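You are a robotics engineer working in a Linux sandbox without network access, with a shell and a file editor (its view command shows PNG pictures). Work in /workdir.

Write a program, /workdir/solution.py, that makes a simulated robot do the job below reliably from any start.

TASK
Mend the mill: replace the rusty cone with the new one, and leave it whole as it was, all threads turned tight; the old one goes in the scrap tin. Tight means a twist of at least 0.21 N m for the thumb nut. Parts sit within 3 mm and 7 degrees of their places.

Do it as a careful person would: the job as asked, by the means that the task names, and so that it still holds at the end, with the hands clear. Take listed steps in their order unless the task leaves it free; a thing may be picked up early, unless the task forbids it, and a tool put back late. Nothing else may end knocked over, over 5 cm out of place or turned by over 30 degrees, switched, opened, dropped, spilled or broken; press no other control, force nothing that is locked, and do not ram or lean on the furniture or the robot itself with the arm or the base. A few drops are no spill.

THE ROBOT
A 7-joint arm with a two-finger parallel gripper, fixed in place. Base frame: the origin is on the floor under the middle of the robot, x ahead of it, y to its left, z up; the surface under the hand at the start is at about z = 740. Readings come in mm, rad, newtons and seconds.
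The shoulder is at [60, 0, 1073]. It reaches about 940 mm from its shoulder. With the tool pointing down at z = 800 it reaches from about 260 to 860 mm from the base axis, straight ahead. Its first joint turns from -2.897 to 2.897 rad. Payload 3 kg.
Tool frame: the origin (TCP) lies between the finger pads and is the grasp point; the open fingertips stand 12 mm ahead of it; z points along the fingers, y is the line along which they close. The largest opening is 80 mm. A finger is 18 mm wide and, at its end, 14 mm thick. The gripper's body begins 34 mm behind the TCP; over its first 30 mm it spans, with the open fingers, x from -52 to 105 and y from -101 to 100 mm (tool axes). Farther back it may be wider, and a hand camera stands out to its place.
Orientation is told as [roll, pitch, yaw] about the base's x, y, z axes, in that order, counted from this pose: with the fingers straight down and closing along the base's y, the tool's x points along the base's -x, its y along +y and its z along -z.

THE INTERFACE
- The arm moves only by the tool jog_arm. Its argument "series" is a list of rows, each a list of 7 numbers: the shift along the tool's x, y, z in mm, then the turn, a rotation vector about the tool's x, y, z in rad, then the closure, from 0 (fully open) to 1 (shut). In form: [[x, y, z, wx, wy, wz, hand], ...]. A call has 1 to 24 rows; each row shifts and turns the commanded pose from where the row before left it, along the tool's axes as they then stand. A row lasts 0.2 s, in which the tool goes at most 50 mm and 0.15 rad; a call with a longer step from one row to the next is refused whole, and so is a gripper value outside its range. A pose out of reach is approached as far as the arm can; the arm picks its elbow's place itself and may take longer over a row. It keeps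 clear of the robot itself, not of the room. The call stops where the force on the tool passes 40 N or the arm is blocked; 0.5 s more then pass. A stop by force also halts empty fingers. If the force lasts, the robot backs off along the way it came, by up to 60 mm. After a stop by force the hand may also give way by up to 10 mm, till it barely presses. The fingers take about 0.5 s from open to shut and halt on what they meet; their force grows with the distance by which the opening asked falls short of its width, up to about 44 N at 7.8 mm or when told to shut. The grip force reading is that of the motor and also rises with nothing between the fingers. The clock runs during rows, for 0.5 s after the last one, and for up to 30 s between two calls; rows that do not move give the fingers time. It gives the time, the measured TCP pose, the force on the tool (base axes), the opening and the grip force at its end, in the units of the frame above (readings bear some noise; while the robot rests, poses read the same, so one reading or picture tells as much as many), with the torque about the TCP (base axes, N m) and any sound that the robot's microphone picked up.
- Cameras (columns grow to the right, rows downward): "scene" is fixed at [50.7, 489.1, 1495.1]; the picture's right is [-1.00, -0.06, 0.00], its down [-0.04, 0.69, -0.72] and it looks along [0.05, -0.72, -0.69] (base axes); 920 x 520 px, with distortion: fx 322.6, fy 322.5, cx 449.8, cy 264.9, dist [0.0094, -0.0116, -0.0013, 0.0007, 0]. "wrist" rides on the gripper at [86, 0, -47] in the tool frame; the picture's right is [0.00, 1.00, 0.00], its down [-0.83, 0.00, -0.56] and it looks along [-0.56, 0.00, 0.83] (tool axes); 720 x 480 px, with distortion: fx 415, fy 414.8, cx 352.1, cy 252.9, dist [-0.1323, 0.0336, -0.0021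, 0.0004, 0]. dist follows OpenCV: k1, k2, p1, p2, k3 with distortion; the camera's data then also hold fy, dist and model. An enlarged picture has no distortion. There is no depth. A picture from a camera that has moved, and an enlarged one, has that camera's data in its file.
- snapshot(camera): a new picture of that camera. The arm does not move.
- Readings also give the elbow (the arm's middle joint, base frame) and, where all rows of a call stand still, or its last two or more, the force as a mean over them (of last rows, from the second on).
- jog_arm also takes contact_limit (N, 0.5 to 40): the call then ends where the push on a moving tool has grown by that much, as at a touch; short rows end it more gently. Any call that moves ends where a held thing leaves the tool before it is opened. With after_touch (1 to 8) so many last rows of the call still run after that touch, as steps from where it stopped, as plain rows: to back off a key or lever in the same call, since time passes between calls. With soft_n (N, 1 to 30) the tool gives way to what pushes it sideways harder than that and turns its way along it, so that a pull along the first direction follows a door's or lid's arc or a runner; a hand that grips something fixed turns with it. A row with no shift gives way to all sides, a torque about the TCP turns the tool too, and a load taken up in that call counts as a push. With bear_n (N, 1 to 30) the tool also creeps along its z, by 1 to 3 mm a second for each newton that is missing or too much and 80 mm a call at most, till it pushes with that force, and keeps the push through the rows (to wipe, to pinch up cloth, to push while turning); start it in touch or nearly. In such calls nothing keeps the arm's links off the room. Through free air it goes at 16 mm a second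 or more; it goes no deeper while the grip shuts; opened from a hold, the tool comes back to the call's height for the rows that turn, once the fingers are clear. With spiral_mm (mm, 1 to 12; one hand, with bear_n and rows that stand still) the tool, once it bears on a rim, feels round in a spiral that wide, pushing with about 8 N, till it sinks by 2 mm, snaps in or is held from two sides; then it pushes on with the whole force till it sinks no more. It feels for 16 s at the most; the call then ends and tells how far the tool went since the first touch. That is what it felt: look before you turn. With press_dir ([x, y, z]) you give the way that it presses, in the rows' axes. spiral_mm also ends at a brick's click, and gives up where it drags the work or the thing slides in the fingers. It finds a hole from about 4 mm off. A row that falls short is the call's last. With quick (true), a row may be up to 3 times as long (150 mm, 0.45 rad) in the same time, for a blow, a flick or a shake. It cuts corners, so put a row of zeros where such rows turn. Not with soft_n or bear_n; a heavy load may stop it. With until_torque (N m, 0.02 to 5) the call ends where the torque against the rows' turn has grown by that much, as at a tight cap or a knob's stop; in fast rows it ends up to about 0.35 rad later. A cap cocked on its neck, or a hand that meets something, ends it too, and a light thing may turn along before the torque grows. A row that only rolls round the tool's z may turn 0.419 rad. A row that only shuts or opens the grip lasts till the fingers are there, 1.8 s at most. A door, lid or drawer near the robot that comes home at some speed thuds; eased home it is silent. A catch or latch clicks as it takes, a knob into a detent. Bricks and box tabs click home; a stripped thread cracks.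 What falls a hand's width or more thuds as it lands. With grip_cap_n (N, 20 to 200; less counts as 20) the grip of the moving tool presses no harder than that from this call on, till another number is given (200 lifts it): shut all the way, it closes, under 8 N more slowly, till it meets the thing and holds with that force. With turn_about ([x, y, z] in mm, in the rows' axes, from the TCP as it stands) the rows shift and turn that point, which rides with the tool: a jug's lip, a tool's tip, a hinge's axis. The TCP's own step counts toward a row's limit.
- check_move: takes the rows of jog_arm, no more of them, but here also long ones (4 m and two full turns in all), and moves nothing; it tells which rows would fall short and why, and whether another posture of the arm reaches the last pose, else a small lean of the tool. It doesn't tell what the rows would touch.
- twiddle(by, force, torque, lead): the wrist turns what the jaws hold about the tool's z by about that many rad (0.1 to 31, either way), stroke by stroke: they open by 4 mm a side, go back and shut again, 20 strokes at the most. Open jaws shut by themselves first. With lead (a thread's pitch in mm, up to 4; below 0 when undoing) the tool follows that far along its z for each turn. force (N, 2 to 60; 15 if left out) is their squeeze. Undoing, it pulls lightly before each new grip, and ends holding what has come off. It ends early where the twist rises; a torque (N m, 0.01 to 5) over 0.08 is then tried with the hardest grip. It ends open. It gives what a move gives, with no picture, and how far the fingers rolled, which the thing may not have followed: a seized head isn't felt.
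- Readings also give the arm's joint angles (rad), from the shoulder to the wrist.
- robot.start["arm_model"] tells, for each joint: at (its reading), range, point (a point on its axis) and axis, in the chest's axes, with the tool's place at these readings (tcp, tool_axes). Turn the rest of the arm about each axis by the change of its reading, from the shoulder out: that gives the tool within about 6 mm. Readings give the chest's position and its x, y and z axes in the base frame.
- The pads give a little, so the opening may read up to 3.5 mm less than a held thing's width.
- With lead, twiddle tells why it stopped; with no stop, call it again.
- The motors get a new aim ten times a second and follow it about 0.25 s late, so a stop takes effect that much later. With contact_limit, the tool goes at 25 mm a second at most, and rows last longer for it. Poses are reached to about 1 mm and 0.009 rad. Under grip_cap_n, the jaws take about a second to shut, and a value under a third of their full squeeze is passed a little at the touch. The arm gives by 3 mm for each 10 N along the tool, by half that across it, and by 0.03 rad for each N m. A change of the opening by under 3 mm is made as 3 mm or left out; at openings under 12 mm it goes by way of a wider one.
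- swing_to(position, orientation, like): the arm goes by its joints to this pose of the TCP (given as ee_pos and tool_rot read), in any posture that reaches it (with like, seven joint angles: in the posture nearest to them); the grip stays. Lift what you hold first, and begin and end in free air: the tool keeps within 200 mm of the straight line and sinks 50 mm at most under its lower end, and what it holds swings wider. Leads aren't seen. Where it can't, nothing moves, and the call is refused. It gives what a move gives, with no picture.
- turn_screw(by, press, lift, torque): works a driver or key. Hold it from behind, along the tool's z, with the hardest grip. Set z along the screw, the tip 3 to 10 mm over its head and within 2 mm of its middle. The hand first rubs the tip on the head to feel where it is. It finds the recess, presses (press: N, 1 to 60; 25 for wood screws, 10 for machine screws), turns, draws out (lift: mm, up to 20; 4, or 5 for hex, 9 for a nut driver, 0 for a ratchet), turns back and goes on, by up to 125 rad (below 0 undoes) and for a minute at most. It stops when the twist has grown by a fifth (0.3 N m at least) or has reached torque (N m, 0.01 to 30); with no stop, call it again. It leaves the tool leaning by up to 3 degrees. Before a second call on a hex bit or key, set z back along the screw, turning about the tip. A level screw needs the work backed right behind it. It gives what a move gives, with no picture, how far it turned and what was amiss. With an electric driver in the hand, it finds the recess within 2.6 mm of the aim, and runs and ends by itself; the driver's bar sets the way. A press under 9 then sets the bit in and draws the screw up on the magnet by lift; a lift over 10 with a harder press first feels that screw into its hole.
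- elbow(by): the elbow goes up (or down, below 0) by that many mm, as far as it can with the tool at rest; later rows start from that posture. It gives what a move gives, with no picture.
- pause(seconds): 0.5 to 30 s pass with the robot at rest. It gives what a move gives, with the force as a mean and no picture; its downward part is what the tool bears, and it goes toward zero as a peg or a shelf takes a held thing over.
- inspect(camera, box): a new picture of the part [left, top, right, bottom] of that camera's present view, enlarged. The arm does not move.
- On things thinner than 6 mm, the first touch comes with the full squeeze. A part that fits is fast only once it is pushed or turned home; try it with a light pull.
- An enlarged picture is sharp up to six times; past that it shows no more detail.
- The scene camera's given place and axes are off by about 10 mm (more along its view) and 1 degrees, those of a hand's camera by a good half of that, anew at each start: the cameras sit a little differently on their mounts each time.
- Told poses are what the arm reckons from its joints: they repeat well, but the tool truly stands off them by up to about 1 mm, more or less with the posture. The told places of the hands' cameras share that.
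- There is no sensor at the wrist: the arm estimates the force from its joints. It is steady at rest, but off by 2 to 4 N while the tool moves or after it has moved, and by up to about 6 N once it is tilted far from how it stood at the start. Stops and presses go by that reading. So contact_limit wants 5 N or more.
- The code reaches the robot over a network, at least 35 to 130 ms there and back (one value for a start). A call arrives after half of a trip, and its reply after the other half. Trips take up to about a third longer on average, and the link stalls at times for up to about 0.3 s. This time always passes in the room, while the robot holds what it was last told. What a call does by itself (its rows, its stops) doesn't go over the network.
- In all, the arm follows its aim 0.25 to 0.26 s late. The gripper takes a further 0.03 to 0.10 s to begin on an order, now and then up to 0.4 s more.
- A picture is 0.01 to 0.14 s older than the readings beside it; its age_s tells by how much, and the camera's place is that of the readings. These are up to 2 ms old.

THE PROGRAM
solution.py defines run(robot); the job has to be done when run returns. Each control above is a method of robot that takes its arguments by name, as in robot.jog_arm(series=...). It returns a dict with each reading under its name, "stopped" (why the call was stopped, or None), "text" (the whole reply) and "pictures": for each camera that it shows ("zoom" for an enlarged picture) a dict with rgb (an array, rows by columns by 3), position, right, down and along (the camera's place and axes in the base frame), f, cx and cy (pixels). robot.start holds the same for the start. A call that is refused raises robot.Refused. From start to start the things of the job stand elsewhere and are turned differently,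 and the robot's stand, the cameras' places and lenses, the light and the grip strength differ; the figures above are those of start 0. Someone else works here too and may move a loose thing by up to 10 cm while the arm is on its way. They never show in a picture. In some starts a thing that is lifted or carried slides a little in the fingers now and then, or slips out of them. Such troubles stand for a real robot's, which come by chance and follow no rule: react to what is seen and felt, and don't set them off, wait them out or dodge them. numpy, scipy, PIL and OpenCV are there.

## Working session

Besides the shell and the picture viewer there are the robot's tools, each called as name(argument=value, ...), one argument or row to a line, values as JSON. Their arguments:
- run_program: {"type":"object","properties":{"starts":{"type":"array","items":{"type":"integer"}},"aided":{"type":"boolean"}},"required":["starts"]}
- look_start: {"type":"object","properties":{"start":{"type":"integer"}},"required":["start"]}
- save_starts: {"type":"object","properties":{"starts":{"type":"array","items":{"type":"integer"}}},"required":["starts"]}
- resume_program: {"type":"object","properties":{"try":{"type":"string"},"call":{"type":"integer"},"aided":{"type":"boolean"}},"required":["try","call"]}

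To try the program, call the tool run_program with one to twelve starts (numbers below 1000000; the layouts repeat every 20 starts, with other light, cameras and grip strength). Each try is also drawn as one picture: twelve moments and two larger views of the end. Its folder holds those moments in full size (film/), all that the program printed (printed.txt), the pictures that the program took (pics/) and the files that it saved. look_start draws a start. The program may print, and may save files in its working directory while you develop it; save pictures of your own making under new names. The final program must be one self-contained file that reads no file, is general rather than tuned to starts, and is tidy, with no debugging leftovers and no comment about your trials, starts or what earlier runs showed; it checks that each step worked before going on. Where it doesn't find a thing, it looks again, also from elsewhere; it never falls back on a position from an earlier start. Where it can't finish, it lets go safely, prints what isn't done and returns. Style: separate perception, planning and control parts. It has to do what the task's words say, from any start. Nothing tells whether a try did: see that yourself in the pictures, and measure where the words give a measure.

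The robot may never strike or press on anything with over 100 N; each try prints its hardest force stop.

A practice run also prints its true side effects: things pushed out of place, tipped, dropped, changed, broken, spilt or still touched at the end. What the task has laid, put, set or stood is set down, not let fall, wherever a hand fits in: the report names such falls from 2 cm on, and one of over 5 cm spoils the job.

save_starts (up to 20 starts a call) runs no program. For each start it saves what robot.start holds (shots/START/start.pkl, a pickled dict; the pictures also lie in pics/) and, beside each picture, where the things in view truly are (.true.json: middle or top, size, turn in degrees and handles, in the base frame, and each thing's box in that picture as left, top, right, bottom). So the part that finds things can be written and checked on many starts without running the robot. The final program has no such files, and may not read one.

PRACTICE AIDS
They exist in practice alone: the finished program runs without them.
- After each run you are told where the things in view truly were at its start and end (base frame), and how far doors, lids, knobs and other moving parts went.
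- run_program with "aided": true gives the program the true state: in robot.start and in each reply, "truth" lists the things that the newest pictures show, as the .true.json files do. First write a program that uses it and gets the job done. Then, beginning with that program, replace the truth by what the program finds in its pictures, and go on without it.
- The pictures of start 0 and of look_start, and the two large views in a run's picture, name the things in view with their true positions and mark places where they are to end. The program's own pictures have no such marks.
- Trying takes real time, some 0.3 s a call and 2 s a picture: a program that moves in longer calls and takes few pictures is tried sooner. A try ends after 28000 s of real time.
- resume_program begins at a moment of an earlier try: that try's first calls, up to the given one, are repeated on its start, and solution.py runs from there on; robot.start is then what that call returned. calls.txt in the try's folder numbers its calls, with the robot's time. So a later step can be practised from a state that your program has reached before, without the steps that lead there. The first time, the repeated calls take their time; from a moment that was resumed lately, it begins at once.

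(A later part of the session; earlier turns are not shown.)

run_program(
  starts=[4,5,7,8,9,11,13,16],
  aided=true,
)

```text
start 4: the program ran to its end; ended at 856 s after 342 calls; force stops 0; side effects: none; picture: runs/019_start4/film.png
truly, at the start (base frame, mm): cone middle [710.0, -20.0, 752.0], turned -101.0 degrees; mill housing middle [660.0, 125.0, 814.0], turned -90.0 degrees; seed hopper middle [660.0, 125.0, 852.0], turned -90.0 degrees; hopper lid middle [660.0, 125.0, 886.0], turned -90.0 degrees; mill crank middle [660.0, 94.0, 915.0], turned -90.0 degrees; thumb nut middle [660.0, 125.0, 919.0], turned -90.0 degrees; scrap tin top [720.0, 369.0, 744.0], turned -122.0 degrees; red slider middle [605.0, -15.0, 753.0], turned -100.0 degrees; poppy mill middle [655.0, 125.0, 832.0], turned -90.0 degrees
truly, at the end (base frame, mm): mill housing middle [660.0, 125.0, 814.0], turned -91.0 degrees; seed hopper middle [660.0, 124.0, 852.0], turned -90.0 degrees; hopper lid middle [660.0, 125.0, 886.0], turned -91.0 degrees; mill crank middle [657.0, 94.0, 915.0], turned -96.0 degrees; thumb nut middle [660.0, 125.0, 919.0], turned -104.0 degrees; rusty cone middle [720.0, 369.0, 756.0], turned -15.0 degrees; scrap tin top [720.0, 369.0, 744.0], turned -122.0 degrees; poppy mill middle [655.0, 125.0, 832.0], turned -90.0 degrees; red slider middle [605.0, -15.0, 753.0], turned -100.0 degrees; mill leaflet middle [878.0, -37.0, 873.0], turned -97.0 degrees; scrap tin middle [720.0, 369.0, 751.0], turned -122.0 degrees; swivel cover middle [425.0, 285.0, 752.0], turned -92.0 degrees; pin cap middle [640.0, -253.0, 748.0], turned -90.0 degrees; pin cap middle [710.0, -253.0, 748.0], turned -90.0 degrees; pin cap middle [570.0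, -253.0, 748.0], turned -90.0 degrees
 book carry t 369.4 [1157.  409. 1029.] [1166.  367. 1020.] tilt 0 tcp [721.1 367.6 966. ]
  MOVED book carry t 369.4 [1166.  367. 1020.] [1156.  273. 1029.] tilt 0 tcp [721.1 367.6 966. ]
  MOVED book carry t 370.4 [1156.  273. 1029.] [1157.  409. 1029.] tilt 0 tcp [719.9 368.9 963.8]
   set rusty cone 2.0 
  MOVED book lower t 381.4 [1157.  409. 1029.] [1160.  307. 1038.] tilt 0 tcp [ 718.8  368.9 1000.5]
  MOVED book lower t 381.4 [1160.  307. 1038.] [1166.  367. 1020.] tilt 0 tcp [ 718.8  368.9 1000.5]
  MOVED book lower t 381.4 [1166.  367. 1020.] [1163.  333. 1047.] tilt 0 tcp [ 718.8  368.9 1000.5]
  MOVED book lower t 381.4 [1163.  333. 1047.] [1156.  273. 1029.] tilt 0 tcp [ 718.8  368.9 1000.5]
grip cone 397.4 38.8 31.1
   set cone 0.3 
grip cone 424.7 38.8 29.5
  SLIDE cone carry t 444.4 [ 0.3 -0.4 -0.2] world [ 0.4 -0.   0.3] tilt 0 3 tcp [660.1 127.2 833.4] w 38.5 
   set cone 5.0 
  MOVED cone lower t 449.6 [660. 125. 810.] [660. 125. 805.] tilt 0 tcp [659.1 126.2 816.2]
grip grinding ring 461.8 52.8 30.7
   set grinding ring 0.2 
grip mill housing 497.2 36.8 30.3
   set mill housing -0.1 
grip feed worm 532.1 19.2 29.1
   set feed worm 0.4 
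grip seed hopper 570.0 57.7 29.0
   set seed hopper 0.7 
grip mill crank 611.5 23.1 29.4
   set mill crank -0.3 
grip thumb nut 648.3 29.4 29.5
touch t 660.5 [660.1, 124.7, 931.1] [0.0, 0.0, 2.602] F [0.8, -2.2, -1.6] w 29.4 g 29.8 stopped in row 12: the force on the tool changed by as much as was asked; the commanded pose now lies on the r
tw t 726.0 [660.0, 125.0, 927.1] [-0.002, 0.002, -2.129] F [0.0, -1.2, -0.9] w 45.5 g 0.0 
       ['fingers rolled: 20.42', 'strokes: 7']
tw t 788.0 [660.0, 125.0, 923.3] [0.002, -0.002, -2.145] F [-0.1, -1.2, -1.6] w 46.5 g 0.0 
       ['fingers rolled: 15.708', 'strokes: 6']
tw t 851.5 [660.2, 124.9, 923.4] [0.0, -0.007, 0.543] F [-2.1, -0.5, -0.8] w 45.8 g 0.0 the twist at the wrist rose to the torque asked for
       ['fingers rolled: 9.809', 'strokes: 6']
STOP t 852.7 [660.2, 124.3, 964.1] [0.002, -0.009, 0.545] F [0.4, 0.0, -1.4] w 5.9 g 0.0 stopped in row 5: the held thing left the tool; the commanded pose is now the measured one
ENDED RuntimeError('stop') None  0.881, -0.389]
elbow: [228.0, 48.7, 1349.1]
joints allow a turn about the tool's z of: [2.967, -3.316]
chest position: [0.0, 0.0, 1073.0]
chest axes: [[1.0, 0.0, 0.0001], [0.0, 1.0, 0.0], [-0.0001, 0.0, 1.0]]
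stopped in row 5: the held thing left the tool; the commanded pose is now the measured one
None

start 5: the program ran to its end; ended at 382 s after 142 calls; force stops 0; side effects: poppymill body was pushed out of place; poppymill body is still touched; picture: runs/019_start5/film.png
truly, at the start (base frame, mm): cone middle [710.0, 81.0, 752.0], turned -7.0 degrees; mill housing middle [660.0, 225.0, 814.0], turned -90.0 degrees; seed hopper middle [660.0, 225.0, 852.0], turned -90.0 degrees; hopper lid middle [660.0, 225.0, 886.0], turned -90.0 degrees; mill crank middle [660.0, 194.0, 915.0], turned -90.0 degrees; thumb nut middle [660.0, 225.0, 919.0], turned -90.0 degrees; scrap tin top [854.0, 392.0, 744.0], turned -94.0 degrees; swivel cover middle [425.0, 385.0, 752.0], turned -92.0 degrees
truly, at the end (base frame, mm): cone middle [710.0, 81.0, 752.0], turned -7.0 degrees; grinding ring middle [470.0, 170.0, 753.0], turned -110.0 degrees; mill housing middle [470.0, 55.0, 766.0], turned -110.0 degrees; feed worm middle [470.0, -55.0, 767.0], turned -112.0 degrees; seed hopper middle [469.0, -165.0, 768.0], turned -110.0 degrees; hopper lid middle [469.0, -164.0, 802.0], turned -111.0 degrees; mill crank middle [398.0, 263.0, 757.0], turned -93.0 degrees; thumb nut middle [520.0, 316.0, 749.0], turned -76.0 degrees; rusty cone middle [661.0, 223.0, 921.0], turned -81.0 degrees; scrap tin top [854.0, 392.0, 744.0], turned -94.0 degrees; poppy mill middle [658.0, 224.0, 948.0], turned -85.0 degrees; red slider middle [605.0, 85.0, 753.0], turned -100.0 degrees; mill leaflet middle [876.0, 34.0, 873.0], turned -89.0 degrees; scrap tin middle [854.0, 392.0, 751.0], turned -94.0 degrees; swivel cover middle [425.0, 385.0, 752.0], turned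 -92.0 degrees; pin cap middle [640.0, -153.0, 748.0], turned -90.0 degrees
   set thumb nut 0.8 
grip mill crank 224.4 23.2 30.8
  SLIDE mill crank lower t 237.2 [ 0.2 -0.3 -3.2] world [-0.4  0.2  3.2] tilt 7 0 tcp [399.8 295.2 752.4] w 23.2 stopped in row 11: the force on the tool changed by as much as was asked; the commanded pose now lies on the row's line, as far along as the tool got
   set mill crank -1.6 
grip seed hopper 258.7 58.4 29.2
   set seed hopper -0.5 
grip feed worm 286.8 19.1 29.4
   set feed worm 0.5 
grip mill housing 314.0 37.3 30.0
   set mill housing -0.5 
grip grinding ring 343.9 53.6 30.4
   set grinding ring 0.1 
grip rusty cone 373.6 39.1 30.0
  SLIDE rusty cone lift t 375.7 [-14.6  -1.7  16.2] world [ -0.2  -0.1 -21.9] tilt 0 1 tcp [659.3 228.  834.1] w 9.7 stopped in row 4: the held thing left the tool; the commanded pose is now the measured one
  SLIDE rusty cone lift t 377.9 [-7.4  2.2 11. ] world [ -2.6  -3.  -12.9] tilt 1 5 tcp [663. 229. 963.] w 7.8 
  MOVED poppy mill lift t 377.9 [655. 225. 832.] [658. 224. 949.] tilt 5 tcp [663. 229. 963.]
SHORT t 377.9 [663.0, 229.0, 963.0] [0.125, 0.732, 2.014] F [1.5, -0.6, -19.9] w 7.8 g 29.2 
[-1.854 -0.764  2.21   1.688 -0.148  1.115 -1.426]
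ENDED RuntimeError('short') rusty cone 
width: 7.8
gripper_force: 29.2
joint angles: [-1.854, -0.764, 2.21, 1.688, -0.148, 1.115, -1.426]
elbow: [194.0, 226.0, 1267.1]
joints allow a turn about the tool's z of: [4.014, -2.443]
chest position: [0.4, 0.2, 1072.9]
chest axes: [[1.0, 0.0, -0.0004], [0.0, 1.0, -0.0001], [0.0004, 0.0001, 1.0]]
(array([660., 223., 921.]), 5, -82.0)

start 7: the program ran to its end; ended at 846 s after 320 calls; force stops 1, the hardest at 146 N; side effects: poppymill nut is still touched; picture: runs/019_start7/film.png
truly, at the start (base frame, mm): cone middle [752.0, -90.0, 752.0], turned 110.0 degrees; mill housing middle [710.0, 125.0, 814.0], turned -90.0 degrees; seed hopper middle [710.0, 125.0, 852.0], turned -90.0 degrees; hopper lid middle [710.0, 125.0, 886.0], turned -90.0 degrees; mill crank middle [710.0, 94.0, 915.0], turned -90.0 degrees; thumb nut middle [710.0, 125.0, 919.0], turned -90.0 degrees; scrap tin top [769.0, 294.0, 744.0], turned -91.0 degrees
truly, at the end (base frame, mm): mill housing middle [710.0, 125.0, 814.0], turned -90.0 degrees; seed hopper middle [710.0, 126.0, 852.0], turned -90.0 degrees; hopper lid middle [710.0, 125.0, 886.0], turned -91.0 degrees; mill crank middle [451.0, 164.0, 757.0], turned -91.0 degrees; thumb nut middle [710.0, 125.0, 926.0], turned 87.0 degrees; rusty cone middle [769.0, 294.0, 756.0], turned -23.0 degrees; scrap tin top [769.0, 294.0, 744.0], turned -91.0 degrees; poppy mill middle [705.0, 125.0, 832.0], turned -90.0 degrees; red slider middle [655.0, -15.0, 753.0], turned -100.0 degrees; scrap tin middle [769.0, 294.0, 751.0], turned -91.0 degrees; mill leaflet middle [981.0, 57.0, 873.0], turned -90.0 degrees; swivel cover middle [475.0, 285.0, 752.0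], turned -92.0 degrees; pin cap middle [690.0, -253.0, 748.0], turned -90.0 degrees; pin cap middle [760.0, -253.0, 748.0], turned -90.0 degrees; pin cap middle [620.0, -253.0, 748.0], turned -90.0 degrees
er t 583.3 [1206.  273. 1029.] [1206.  235. 1038.] tilt 0 tcp [ 767.6  293.6 1000.8]
  MOVED book lower t 583.3 [1206.  235. 1038.] [1210.  307. 1038.] tilt 0 tcp [ 767.6  293.6 1000.8]
  MOVED book lower t 584.2 [1210.  307. 1038.] [1206.  273. 1029.] tilt 0 tcp [766.5 293.4 999.8]
  MOVED book lower t 584.2 [1206.  273. 1029.] [1206.  235. 1038.] tilt 0 tcp [766.5 293.4 999.8]
  MOVED book lower t 584.2 [1206.  235. 1038.] [1210.  307. 1038.] tilt 0 tcp [766.5 293.4 999.8]
grip cone 598.7 39.1 25.4
   set cone 0.1 
grip cone 628.1 38.9 25.4
  SLIDE cone carry t 646.6 [-0.3  0.1  0.2] world [-0.1  0.1 -0.3] tilt 0 3 tcp [710.1 127.4 832.7] w 38.4 
   set cone 2.2 
grip grinding ring 666.0 52.8 25.7
   set grinding ring -0.1 
grip mill housing 698.5 37.0 24.9
   set mill housing 0.2 
grip feed worm 734.5 19.2 28.8
   set feed worm -0.2 
grip seed hopper 771.5 57.6 24.4
   set seed hopper 0.3 
grip mill crank 813.8 29.3 25.4
  SLIDE mill crank lift t 815.2 [-0.  -0.7 20.2] world [ -0.7  -0.  -20.2] tilt 0 0 tcp [451.7 194.8 773.4] w 29.3 
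  SLIDE mill crank lift t 818.2 [ -0.    0.7 201.4] world [ 2.000e-01  1.000e+00 -2.014e+02] tilt 0 0 tcp [451.5 193.8 974.8] w 29.3 
  SLIDE mill crank carry t 821.8 [ 1.131e+02 -2.462e+02 -2.000e-01] world [-261.8   69.9   -0.5] tilt 0 0 tcp [710.  125.2 975.1] w 29.3 
  SLIDE mill crank lower t 823.2 [  0.4  -0.2 -32.4] world [-0.3  0.4 32.4] tilt 0 0 tcp [710.3 124.8 942.7] w 29.3 
  SLIDE mill crank lower t 825.8 [ -0.2  -0.2 -13.3] world [-0.2 -0.2 13.3] tilt 0 0 tcp [710.5 125.  929.4] w 29.3 
  SLIDE mill crank lower t 826.8 [0.1 0.2 7.4] world [ 0.2  0.1 -7.4] tilt 0 0 tcp [710.3 124.9 936.8] w 29.3 
  SLIDE mill crank lower t 830.1 [ -0.4  -0.2 -14.9] world [-0.2 -0.4 14.9] tilt 0 0 tcp [710.5 125.3 921.9] w 29.3 stopped in row 13: the force on the tool changed by as much as was asked; the commanded pose now lies on the row's line, as far along as the tool got
   set mill crank 9.9 
STOP t 842.1 [710.8, 126.1, 900.9] [-0.002, -0.002, 2.595] F [0.1, -2.6, 1.2] w 52.3 g 0.1 stopped in row 4: the force on the tool passed its limit at 146 N (the readings are from after the stop); the 
ENDED RuntimeError('stop') None 887, -1.745]
chest position: [-0.1, -0.0, 1073.0]
chest axes: [[1.0, 0.0, 0.0], [0.0, 1.0, 0.0], [0.0, 0.0, 1.0]]
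stops so far: 1, the hardest at 146 N
stopped in row 4: the force on the tool passed its limit at 146 N (the readings are from after the stop); the commanded pose is now the measured one
None

start 8: the program ran to its end; ended at 199 s after 17 calls; force stops 0; side effects: none; picture: runs/019_start8/film.png
truly, at the start (base frame, mm): cone middle [677.0, 92.0, 752.0], turned -28.0 degrees; mill housing middle [660.0, 225.0, 814.0], turned -90.0 degrees; seed hopper middle [660.0, 225.0, 852.0], turned -90.0 degrees; hopper lid middle [660.0, 225.0, 886.0], turned -90.0 degrees; mill crank middle [660.0, 194.0, 915.0], turned -90.0 degrees; thumb nut middle [660.0, 225.0, 919.0], turned -90.0 degrees; scrap tin top [709.0, 448.0, 744.0], turned -127.0 degrees; pin cap middle [570.0, -153.0, 748.0], turned -90.0 degrees; red slider middle [605.0, 85.0, 753.0], turned -100.0 degrees; pin cap middle [640.0, -153.0, 748.0], turned -90.0 degrees; swivel cover middle [571.0, -220.0, 752.0], turned -90.0 degrees
truly, at the end (base frame, mm): 
  SLIDE thumb nut carry t 195.5 [-89.   63.8 217.2] world [-104.2  -31.  -217.6] tilt 1 179 tcp [587.9 271.3 975. ] w 0.0 stopped in row 10: the held thing left the tool; the commanded pose is now the measured one
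STOP t 195.5 [587.9, 271.3, 975.0] [-0.004, 0.002, 2.813] F [0.2, -0.7, 0.1] w 0.0 g 29.0 stopped in row 10: the held thing left the tool; the commanded pose is now the measured one
       ['heard: thud, thud']
ENDED RuntimeError('stop') thumb nut ow: [222.1, 25.1, 1355.0]
joints allow a turn about the tool's z of: [4.363, -1.92]
chest position: [0.1, -0.1, 1072.9]
chest axes: [[1.0, 0.0, -0.0001], [0.0, 1.0, 0.0], [0.0001, 0.0, 1.0]]
heard: thud, thud
stopped in row 10: the held thing left the tool; the commanded pose is now the measured one
(array([483., 240., 750.]), 179, -164.0)

start 9: the program ran to its end; ended at 841 s after 339 calls; force stops 0; side effects: none; picture: runs/019_start9/film.png
truly, at the start (base frame, mm): cone middle [667.0, -39.0, 752.0], turned -141.0 degrees; mill housing middle [660.0, 225.0, 814.0], turned -90.0 degrees; seed hopper middle [660.0, 225.0, 852.0], turned -90.0 degrees; hopper lid middle [660.0, 225.0, 886.0], turned -90.0 degrees; mill crank middle [660.0, 194.0, 915.0], turned -90.0 degrees; thumb nut middle [660.0, 225.0, 919.0], turned -90.0 degrees; scrap tin top [665.0, 452.0, 744.0], turned -114.0 degrees; pin cap middle [570.0, -153.0, 748.0], turned -90.0 degrees; swivel cover middle [571.0, -220.0, 752.0], turned -90.0 degrees
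truly, at the end (base frame, mm): mill housing middle [659.0, 224.0, 814.0], turned -88.0 degrees; seed hopper middle [659.0, 224.0, 852.0], turned -87.0 degrees; hopper lid middle [659.0, 225.0, 886.0], turned -87.0 degrees; mill crank middle [658.0, 194.0, 915.0], turned -92.0 degrees; thumb nut middle [659.0, 225.0, 919.0], turned -111.0 degrees; rusty cone middle [665.0, 452.0, 756.0], turned -14.0 degrees; scrap tin top [665.0, 452.0, 744.0], turned -114.0 degrees; poppy mill middle [654.0, 224.0, 832.0], turned -88.0 degrees; red slider middle [605.0, 85.0, 753.0], turned -100.0 degrees; scrap tin middle [665.0, 452.0, 751.0], turned -114.0 degrees; mill leaflet middle [953.0, 152.0, 873.0], turned -90.0 degrees; swivel cover middle [425.0, 385.0, 752.0], turned -92.0 degrees; pin cap middle [640.0, -153.0, 748.0], turned -90.0 degrees; pin cap middle [710.0, -153.0, 748.0], turned -90.0 degrees; pin cap middle [570.0, -153.0, 748.0], turned -90.0 degrees
l crank 223.3 23.3 30.3
  SLIDE mill crank lower t 237.2 [ 0.5 -0.6 -3.1] world [-0.6  0.5  3.1] tilt 7 1 tcp [400.  295.6 752.5] w 23.3 stopped in row 12: the force on the tool changed by as much as was asked; the commanded pose now lies on the row's line, as far along as the tool got
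   set mill crank -1.5 
grip seed hopper 259.7 58.6 29.6
   set seed hopper 0.2 
grip feed worm 288.6 19.1 29.7
   set feed worm 0.7 
grip mill housing 315.2 37.4 30.7
   set mill housing 0.6 
grip grinding ring 343.9 53.5 27.9
   set grinding ring 0.7 
grip rusty cone 373.3 39.1 29.0
  SLIDE rusty cone carry t 380.9 [-1.1  0.2  0.3] world [-0.6 -0.3 -0.9] tilt 0 6 tcp [665.1 452.2 966.4] w 39.1 
   set rusty cone 2.2 
grip cone 413.7 39.1 30.0
   set cone 0.0 
grip cone 444.8 38.6 29.6
  SLIDE cone carry t 465.0 [ 0.1  0.3 -0.4] world [-0.3  0.1  0.4] tilt 0 3 tcp [660.5 226.2 834.1] w 38.6 
   set cone 4.2 
  MOVED cone lower t 470.7 [660. 225. 809.] [659. 225. 805.] tilt 0 tcp [658.2 225.4 815.1]
grip grinding ring 482.4 53.3 30.8
   set grinding ring 0.2 
grip mill housing 518.0 37.4 30.3
   set mill housing -0.0 
grip feed worm 556.5 19.3 31.0
   set feed worm -0.4 
grip seed hopper 593.8 58.4 28.7
   set seed hopper 0.2 
grip mill crank 637.1 23.1 30.0
   set mill crank -0.6 
grip thumb nut 672.7 29.8 30.9
touch t 684.6 [660.3, 225.3, 930.5] [0.0, 0.002, 2.597] F [0.9, -1.2, 0.5] w 29.8 g 30.7 stopped in row 13: the force on the tool changed by as much as was asked; the commanded pose now lies on the r
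tw t 748.9 [659.8, 225.2, 924.9] [0.002, -0.006, -1.946] F [-0.4, -0.7, -0.4] w 46.6 g 0.0 
       ['fingers rolled: 20.246', 'strokes: 7']
tw t 810.2 [659.8, 225.6, 919.7] [-0.005, 0.005, -1.948] F [-0.3, -0.7, 0.1] w 45.6 g 0.1 
       ['fingers rolled: 15.708', 'strokes: 6']
tw t 835.3 [660.0, 225.3, 919.2] [0.002, 0.005, -0.555] F [0.1, -1.3, 0.1] w 45.6 g 0.2 the twist at the wrist rose to the torque asked for
       ['fingers rolled: 2.042', 'strokes: 3']
STOP t 837.2 [659.4, 225.2, 961.7] [0.004, 0.004, -0.559] F [0.2, -1.7, 0.2] w 0.0 g 25.0 stopped in row 5: the held thing left the tool; the commanded pose is now the measured one
ENDED RuntimeError('stop') None 1.25, 0.368]
elbow: [187.9, 246.3, 1246.0]
joints allow a turn about the tool's z of: [1.745, -4.363]
chest position: [-0.1, -0.1, 1073.1]
chest axes: [[1.0, 0.0, 0.0001], [0.0, 1.0, 0.0], [-0.0001, 0.0, 1.0]]
stopped in row 5: the held thing left the tool; the commanded pose is now the measured one
None

start 11: the program ran to its end; ended at 848 s after 333 calls; force stops 0; side effects: none; picture: runs/019_start11/film.png
truly, at the start (base frame, mm): cone middle [684.0, 62.0, 752.0], turned 69.0 degrees; mill housing middle [660.0, 225.0, 814.0], turned -90.0 degrees; seed hopper middle [660.0, 225.0, 852.0], turned -90.0 degrees; hopper lid middle [660.0, 225.0, 886.0], turned -90.0 degrees; mill crank middle [660.0, 194.0, 915.0], turned -90.0 degrees; thumb nut middle [660.0, 225.0, 919.0], turned -90.0 degrees; scrap tin top [671.0, 465.0, 744.0], turned -82.0 degrees; pin cap middle [570.0, -153.0, 748.0], turned -90.0 degrees; red slider middle [605.0, 85.0, 753.0], turned -100.0 degrees
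truly, at the end (base frame, mm): mill housing middle [660.0, 225.0, 814.0], turned -90.0 degrees; seed hopper middle [660.0, 225.0, 852.0], turned -90.0 degrees; hopper lid middle [660.0, 225.0, 886.0], turned -92.0 degrees; mill crank middle [657.0, 194.0, 915.0], turned -96.0 degrees; thumb nut middle [660.0, 224.0, 919.0], turned -130.0 degrees; rusty cone middle [672.0, 465.0, 756.0], turned -9.0 degrees; scrap tin top [671.0, 465.0, 744.0], turned -82.0 degrees; poppy mill middle [655.0, 224.0, 832.0], turned -90.0 degrees; red slider middle [605.0, 85.0, 753.0], turned -100.0 degrees; mill leaflet middle [883.0, 110.0, 873.0], turned -93.0 degrees; scrap tin middle [671.0, 465.0, 751.0], turned -82.0 degrees; swivel cover middle [425.0, 385.0, 752.0], turned -92.0 degrees; pin cap middle [640.0, -153.0, 748.0], turned -90.0 degrees
   set thumb nut 2.7 
grip mill crank 223.9 23.5 27.6
  SLIDE mill crank lower t 236.9 [ 0.6 -1.  -4.1] world [-1.   0.5  4.1] tilt 8 1 tcp [400.  295.9 752.4] w 23.3 stopped in row 12: the force on the tool changed by as much as was asked; the commanded pose now lies on the row's line, as far along as the tool got
   set mill crank -1.6 
grip seed hopper 258.6 58.6 24.8
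   set seed hopper 0.2 
grip feed worm 285.1 19.2 26.2
   set feed worm 0.6 
grip mill housing 312.1 37.4 24.5
   set mill housing 0.4 
grip grinding ring 338.5 53.5 25.1
   set grinding ring -0.7 
grip rusty cone 363.0 39.1 27.7
  SLIDE rusty cone carry t 369.2 [-0.8 -0.9  1. ] world [-0.   0.9 -1.3] tilt 0 5 tcp [669.7 464.6 965.5] w 38.9 
  SLIDE rusty cone lower t 377.0 [ 1.7  0.2 -1. ] world [ 0.6 -0.2  1.9] tilt 5 1 tcp [669.1 464.8 763.6] w 38.4 stopped in row 10: the force on the tool changed by as much as was asked; the commanded pose now lies on the row's line, as far along as the tool got
   set rusty cone 1.4 
grip cone 400.8 39.1 24.4
   set cone -0.2 
grip cone 433.3 38.9 24.8
  SLIDE cone carry t 453.7 [-0.6 -0.1 -0.1] world [-0.1  0.5 -0.3] tilt 0 3 tcp [659.9 227.1 834.1] w 38.6 
   set cone 7.7 
  MOVED cone lower t 458.8 [660. 225. 812.] [659. 225. 805.] tilt 0 tcp [659.5 227.3 819.4]
grip grinding ring 471.3 53.5 24.5
   set grinding ring -0.1 
grip mill housing 504.3 37.4 24.0
   set mill housing 0.3 
grip feed worm 539.3 19.4 24.4
   set feed worm -0.1 
grip seed hopper 573.0 58.6 25.5
   set seed hopper 0.3 
grip mill crank 614.3 23.0 26.6
   set mill crank 0.0 
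grip thumb nut 649.1 29.0 25.1
touch t 660.2 [659.6, 224.7, 930.9] [0.0, 0.004, 2.601] F [0.0, -0.7, 0.5] w 29.0 g 24.3 stopped in row 12: the force on the tool changed by as much as was asked; the commanded pose now lies on the r
tw t 725.1 [659.7, 225.1, 926.3] [-0.002, 0.018, -1.946] F [0.9, -2.0, -1.4] w 45.1 g 0.0 
       ['fingers rolled: 20.246', 'strokes: 7']
tw t 786.1 [659.4, 224.7, 923.8] [0.007, 0.016, -1.96] F [0.6, -1.2, 0.0] w 45.1 g 0.1 
       ['fingers rolled: 15.708', 'strokes: 6']
tw t 845.8 [659.9, 225.1, 924.7] [0.0, -0.012, 1.044] F [1.2, -1.0, -0.1] w 45.1 g 0.0 the twist at the wrist rose to the torque asked for
       ['fingers rolled: 9.477', 'strokes: 6']
DONE (array([657., 194., 915.]), 0, -96.0) (array([660., 224., 919.]), 0, -130.0)

start 13: the program ran to its end; ended at 205 s after 16 calls; force stops 0; side effects: none; picture: runs/019_start13/film.png
truly, at the start (base frame, mm): cone middle [713.0, -62.0, 752.0], turned 127.0 degrees; mill housing middle [660.0, 75.0, 814.0], turned -90.0 degrees; seed hopper middle [660.0, 75.0, 852.0], turned -90.0 degrees; hopper lid middle [660.0, 75.0, 886.0], turned -90.0 degrees; mill crank middle [660.0, 44.0, 915.0], turned -90.0 degrees; thumb nut middle [660.0, 75.0, 919.0], turned -90.0 degrees; scrap tin top [714.0, 337.0, 744.0], turned -117.0 degrees; swivel cover middle [425.0, 235.0, 752.0], turned -92.0 degrees
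truly, at the end (base frame, mm): cone middle [713.0, -62.0, 752.0], turned 127.0 degrees; mill housing middle [660.0, 75.0, 814.0], turned -90.0 degrees; seed hopper middle [660.0, 75.0, 852.0], turned -90.0 degrees; hopper lid middle [660.0, 76.0, 886.0], turned -90.0 degrees; mill crank middle [660.0, 43.0, 912.0], turned -90.0 degrees; thumb nut middle [537.0, 147.0, 755.0], turned -129.0 degrees; scrap tin top [714.0, 337.0, 744.0], turned -117.0 degrees; swivel cover middle [425.0, 235.0, 752.0], turned -92.0 degrees; poppy mill middle [655.0, 75.0, 832.0], turned -90.0 degrees; red slider middle [605.0, -65.0, 753.0], turned -100.0 degrees; scrap tin middle [714.0, 337.0, 751.0], turned -117.0 degrees
  SLIDE thumb nut carry t 201.1 [ 17.9 -15.9 211.6] world [  17.1  -17.4 -211.6] tilt 1 93 tcp [518.9 164.3 975.4] w 0.0 stopped in row 19: the held thing left the tool; the commanded pose is now the measured one
STOP t 201.1 [518.9, 164.3, 975.4] [-0.005, -0.002, 1.574] F [0.8, 0.1, 1.4] w 0.0 g 30.3 stopped in row 19: the held thing left the tool; the commanded pose is now the measured one
       ['heard: thud']
ENDED RuntimeError('stop') thumb nut 
elbow: [117.1, 39.2, 1392.1]
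joints allow a turn about the tool's z of: [4.014, -2.269]
chest position: [-0.2, -0.1, 1073.0]
chest axes: [[1.0, 0.0, 0.0002], [0.0, 1.0, 0.0], [-0.0002, 0.0, 1.0]]
heard: thud
stopped in row 19: the held thing left the tool; the commanded pose is now the measured one
  SLIDE thumb nut carry t 204.7 [ 1. -1.  1.] world [ 1. -1. -1.] tilt 93 90 tcp [518.9 164.3 975.4] w 0.0 
(array([537., 147., 755.]), 90, -129.0)

start 16: the program ran to its end; ended at 535 s after 190 calls; force stops 0; side effects: none; picture: runs/019_start16/film.png
truly, at the start (base frame, mm): cone middle [741.0, 174.0, 752.0], turned 7.0 degrees; mill housing middle [660.0, 325.0, 814.0], turned -90.0 degrees; seed hopper middle [660.0, 325.0, 852.0], turned -90.0 degrees; hopper lid middle [660.0, 325.0, 886.0], turned -90.0 degrees; mill crank middle [660.0, 294.0, 915.0], turned -90.0 degrees; thumb nut middle [660.0, 325.0, 919.0], turned -90.0 degrees; scrap tin top [642.0, 535.0, 744.0], turned -121.0 degrees
truly, at the end (base frame, mm): cone middle [510.0, 525.0, 752.0], turned 97.0 degrees; grinding ring middle [471.0, 272.0, 753.0], turned -118.0 degrees; mill crank middle [401.0, 363.0, 757.0], turned -90.0 degrees; thumb nut middle [520.0, 415.0, 749.0], turned 144.0 degrees; rusty cone middle [643.0, 536.0, 756.0], turned -17.0 degrees; scrap tin top [642.0, 535.0, 744.0], turned -121.0 degrees; swivel cover middle [425.0, 485.0, 752.0], turned -92.0 degrees; scrap tin middle [642.0, 535.0, 751.0], turned -121.0 degrees; poppy mill middle [655.0, 325.0, 832.0], turned -90.0 degrees; red slider middle [605.0, 185.0, 753.0], turned -100.0 degrees
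   set thumb nut 5.5 
grip mill crank 321.3 23.4 26.6
  SLIDE mill crank lower t 333.4 [ 0.8 -0.1 -4.5] world [-0.2  0.8  4.5] tilt 8 0 tcp [400.8 394.5 752.4] w 23.4 stopped in row 12: the force on the tool changed by as much as was asked; the commanded pose now lies on the row's line, as far along as the tool got
   set mill crank -1.6 
grip seed hopper 357.2 58.5 26.6
   set seed hopper 0.1 
grip feed worm 385.6 19.5 27.1
   set feed worm -0.7 
grip mill housing 415.7 37.2 26.7
   set mill housing 0.3 
grip grinding ring 441.4 53.1 26.6
   set grinding ring 0.6 
grip rusty cone 470.1 39.9 26.0
  SLIDE rusty cone carry t 477.2 [0.7 0.2 0.5] world [ 0.9 -0.1  0.1] tilt 0 5 tcp [641.7 534.8 965. ] w 39.9 
   set rusty cone 1.1 
grip cone 508.4 39.3 26.0
   set cone 0.4 
SHORT t 531.2 [509.5, 526.1, 999.0] [-0.001, 0.604, 1.574] F [1.4, 0.7, -2.3] w 56.4 g 0.0 
       ['out of reach, approached as far as the arm can: row 6 (row 6: the arm is stretched; short by 1.0 mm and 0.122 rad)']
[ 1.093  1.127 -0.384  0.503 -0.052  2.007 -0.749]
ENDED RuntimeError('short') None ow: [234.0, 268.1, 1139.1]
out of reach, approached as far as the arm can: row 6 (row 6: the arm is stretched; short by 1.0 mm and 0.122 rad)
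joints allow a turn about the tool's z of: [2.793, -2.967]
chest position: [-0.2, 0.1, 1073.0]
chest axes: [[1.0, 0.0, 0.0], [0.0, 1.0, 0.0], [0.0, 0.0, 1.0]]
None
```

```bash
cd /workdir; ls; ls dev runs; wc -l dev/*.py; cat dev/lib1.py
```

```text
dev
pics
runs
shots
solution.py
start0
tab.py
v
dev:
e1.py
e2.py
h.py
k2.py
kin.py
lib0.py
lib1.py
m.py
viz.py

runs:
002_start1
003_start0
004_start0
005_start19
006_start0
007_start0
008_start0
009_start0
010_start0
011_start0
012_start0
013_start0
014_start0
015_start0
016_start0
017_start0
018_start0
019_start11
019_start13
019_start16
019_start4
019_start5
019_start7
019_start8
019_start9
   17 dev/e1.py
   93 dev/e2.py
   28 dev/h.py
   10 dev/k2.py
   34 dev/kin.py
   51 dev/lib0.py
   86 dev/lib1.py
    4 dev/m.py
   12 dev/viz.py
  335 total
import numpy as np, cv2, time, json
from scipy.spatial.transform import Rotation as Rot
R0=np.diag([-1.,1.,-1.])
def rot_of(rpy): return Rot.from_euler('xyz',rpy).as_matrix()@R0
def rpy_of(R): return Rot.from_matrix(R@R0).as_euler('xyz')
def down(yaw=0,pitch=0,roll=0): return rot_of([roll,pitch,yaw])
def tilted(az,th,roll=0):
    return Rot.from_euler('z',az).as_matrix()@Rot.from_euler('x',roll).as_matrix()@Rot.from_euler('y',-th).as_matrix()@down(np.pi)
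def V(*a): return np.array(a,float)
class Arm:
    def __init__(s,robot):
        s.r=robot; s.take(robot.start); s.sync(); s.hand=1-s.last['width']/80 if s.last['gripper_force']<5 else 1.0
        s.hand=float(np.clip(s.hand,0,1))
    def sync(s): s.cp=s.p.copy(); s.ca=s.a.copy()
    def take(s,rep):
        if 'ee_pos' in rep:
            s.last=rep; s.p=np.array(rep['ee_pos'],float); s.R=rot_of(rep['tool_rot'])
            s.a=np.array(rep['tool_rot'],float); s.q=np.array(rep['joint angles'])
            y=np.arctan2(s.p[1],s.p[0]-60)-s.q[6]
            s.a[2]+=2*np.pi*np.round((y-s.a[2])/(2*np.pi))
        return rep
    def log(s,tag,rep=None):
        r=rep or s.last
        print(tag,'t',r.get('time'),r.get('ee_pos'),r.get('tool_rot'),'F',r.get('wrist_force'),'w',r.get('width'),'g',r.get('gripper_force'),(r.get('stopped') or '')[:110])
        ex=[l for l in r['text'].split('\n') if not l.startswith(('time','ee_pos','tool_rot','wrist_force','ft_torque','width','gripper_force','joint','elbow','chest','mean force','stopped','stops so'))]
        if ex: print('      ',ex)
    def move(s,p,a=None,step=45,rstep=0.14,hand=None,still=0,**kw):
        a=s.ca if a is None else np.array(a,float); p=np.array(p,float)
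        if hand is not None: s.hand=hand
        n=int(max(1,np.ceil(np.linalg.norm(p-s.cp)/step),np.ceil(np.linalg.norm(a-s.ca)/rstep)))
        rows=[]
        for i in range(n):
            A=rot_of(s.ca+(a-s.ca)*i/n); B=rot_of(s.ca+(a-s.ca)*(i+1)/n)
            rows.append([float(x) for x in list(A.T@(p-s.cp)/n)+list(Rot.from_matrix(A.T@B).as_rotvec())+[s.hand]])
        rows+=[[0,0,0,0,0,0,s.hand]]*still
        for i in range(0,len(rows),24):
            rep=s.take(s.r.jog_arm(series=rows[i:i+24],**kw))
            if rep['stopped']: break
        s.cp,s.ca=p,a
        if rep['stopped'] or 'bear_n' in kw or 'soft_n' in kw: s.sync()
        return rep
    def go(s,p,a=None,**kw):
        if a is not None and abs(a[2]-s.ca[2])>1.6 and abs(a[1])+abs(s.ca[1])>0.3:
            m=(s.cp+p)/2; s.go(m,[0,0,s.ca[2]]); s.go(m,[0,0,a[2]])
        rep=s.move(p,a,still=1,**kw)
        if rep['stopped']: s.log('STOP'); raise RuntimeError('stop')
        e=s.cp-s.p; er=np.linalg.norm(s.ca-s.a)
        if np.linalg.norm(e)>4 or er>0.05: s.log('SHORT'); print(s.q); raise RuntimeError('short')
        if np.linalg.norm(e)>0.9 or er>0.008:
            pass
            p,a=s.cp,s.ca; s.sync(); rep=s.move(p,a,still=1)
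        return rep
    def grip(s,h,n=1,**kw):
        s.hand=float(h)
        return s.take(s.r.jog_arm(series=[[0,0,0,0,0,0,float(h)]]*n,**kw))
    def open(s,w): return s.grip(1-w/80,2)
    def snap(s,name=None):
        rep=s.r.snapshot(camera='wrist'); pic=rep['pictures']['wrist']; pic['tcp']=s.p; pic['R']=s.R
        if name: save(name,pic)
        s.truth=rep.get('truth',[])
        return pic
    def zoom(s,name,P,half,cam='scene'):
        base=s.r.start['pictures'].get(cam) if cam=='scene' else None
        if base is None: base=s.r.snapshot(camera=cam)['pictures'][cam]
        c=project(base,P)[0]; h=half*base['f']/((P-base['position'])@base['along'])
        H,W=base['rgb'].shape[:2]
        rep=s.r.inspect(camera=cam,box=[int(max(0,c[0]-h)),int(max(0,c[1]-h)),int(min(W,c[0]+h)),int(min(H,c[1]+h))])
        pic=rep['pictures']['zoom']; pic['tcp']=s.p; pic['R']=s.R; save(name,pic); return pic
    def tr(s,*names):
        T=s.r.snapshot(camera='scene').get('truth',[])+s.r.snapshot(camera='wrist').get('truth',[])
        seen=set()
        for t in T:
            if 'centre' in t and any(n in t['name'] for n in names) and t['name'] not in seen:
                seen.add(t['name']); print('     TRUE',t['name'],t['centre'],t['size'],'yaw',t['yaw'],'tilt',t['tilt'],t['foot_top_z'])
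def save(name,pic):
    cv2.imwrite(name+'.png',pic['rgb'][:,:,::-1])
    json.dump({k:(v.tolist() if hasattr(v,'tolist') else v) for k,v in pic.items() if k!='rgb'},open(name+'.json','w'))
def project(pic,P):
    P=np.atleast_2d(P)-pic['position']
    x=P@pic['right']; y=P@pic['down']; z=P@pic['along']
    x=x/z;y=y/z
    d=pic.get('dist')
    if d is not None:
        k1,k2,p1,p2,k3=d; r2=x*x+y*y; k=1+k1*r2+k2*r2*r2+k3*r2**3
        x,y=x*k+2*p1*x*y+p2*(r2+2*x*x), y*k+p1*(r2+2*y*y)+2*p2*x*y
    return np.stack([pic['f']*x+pic['cx'],pic.get('fy',pic['f'])*y+pic['cy']],1)
```

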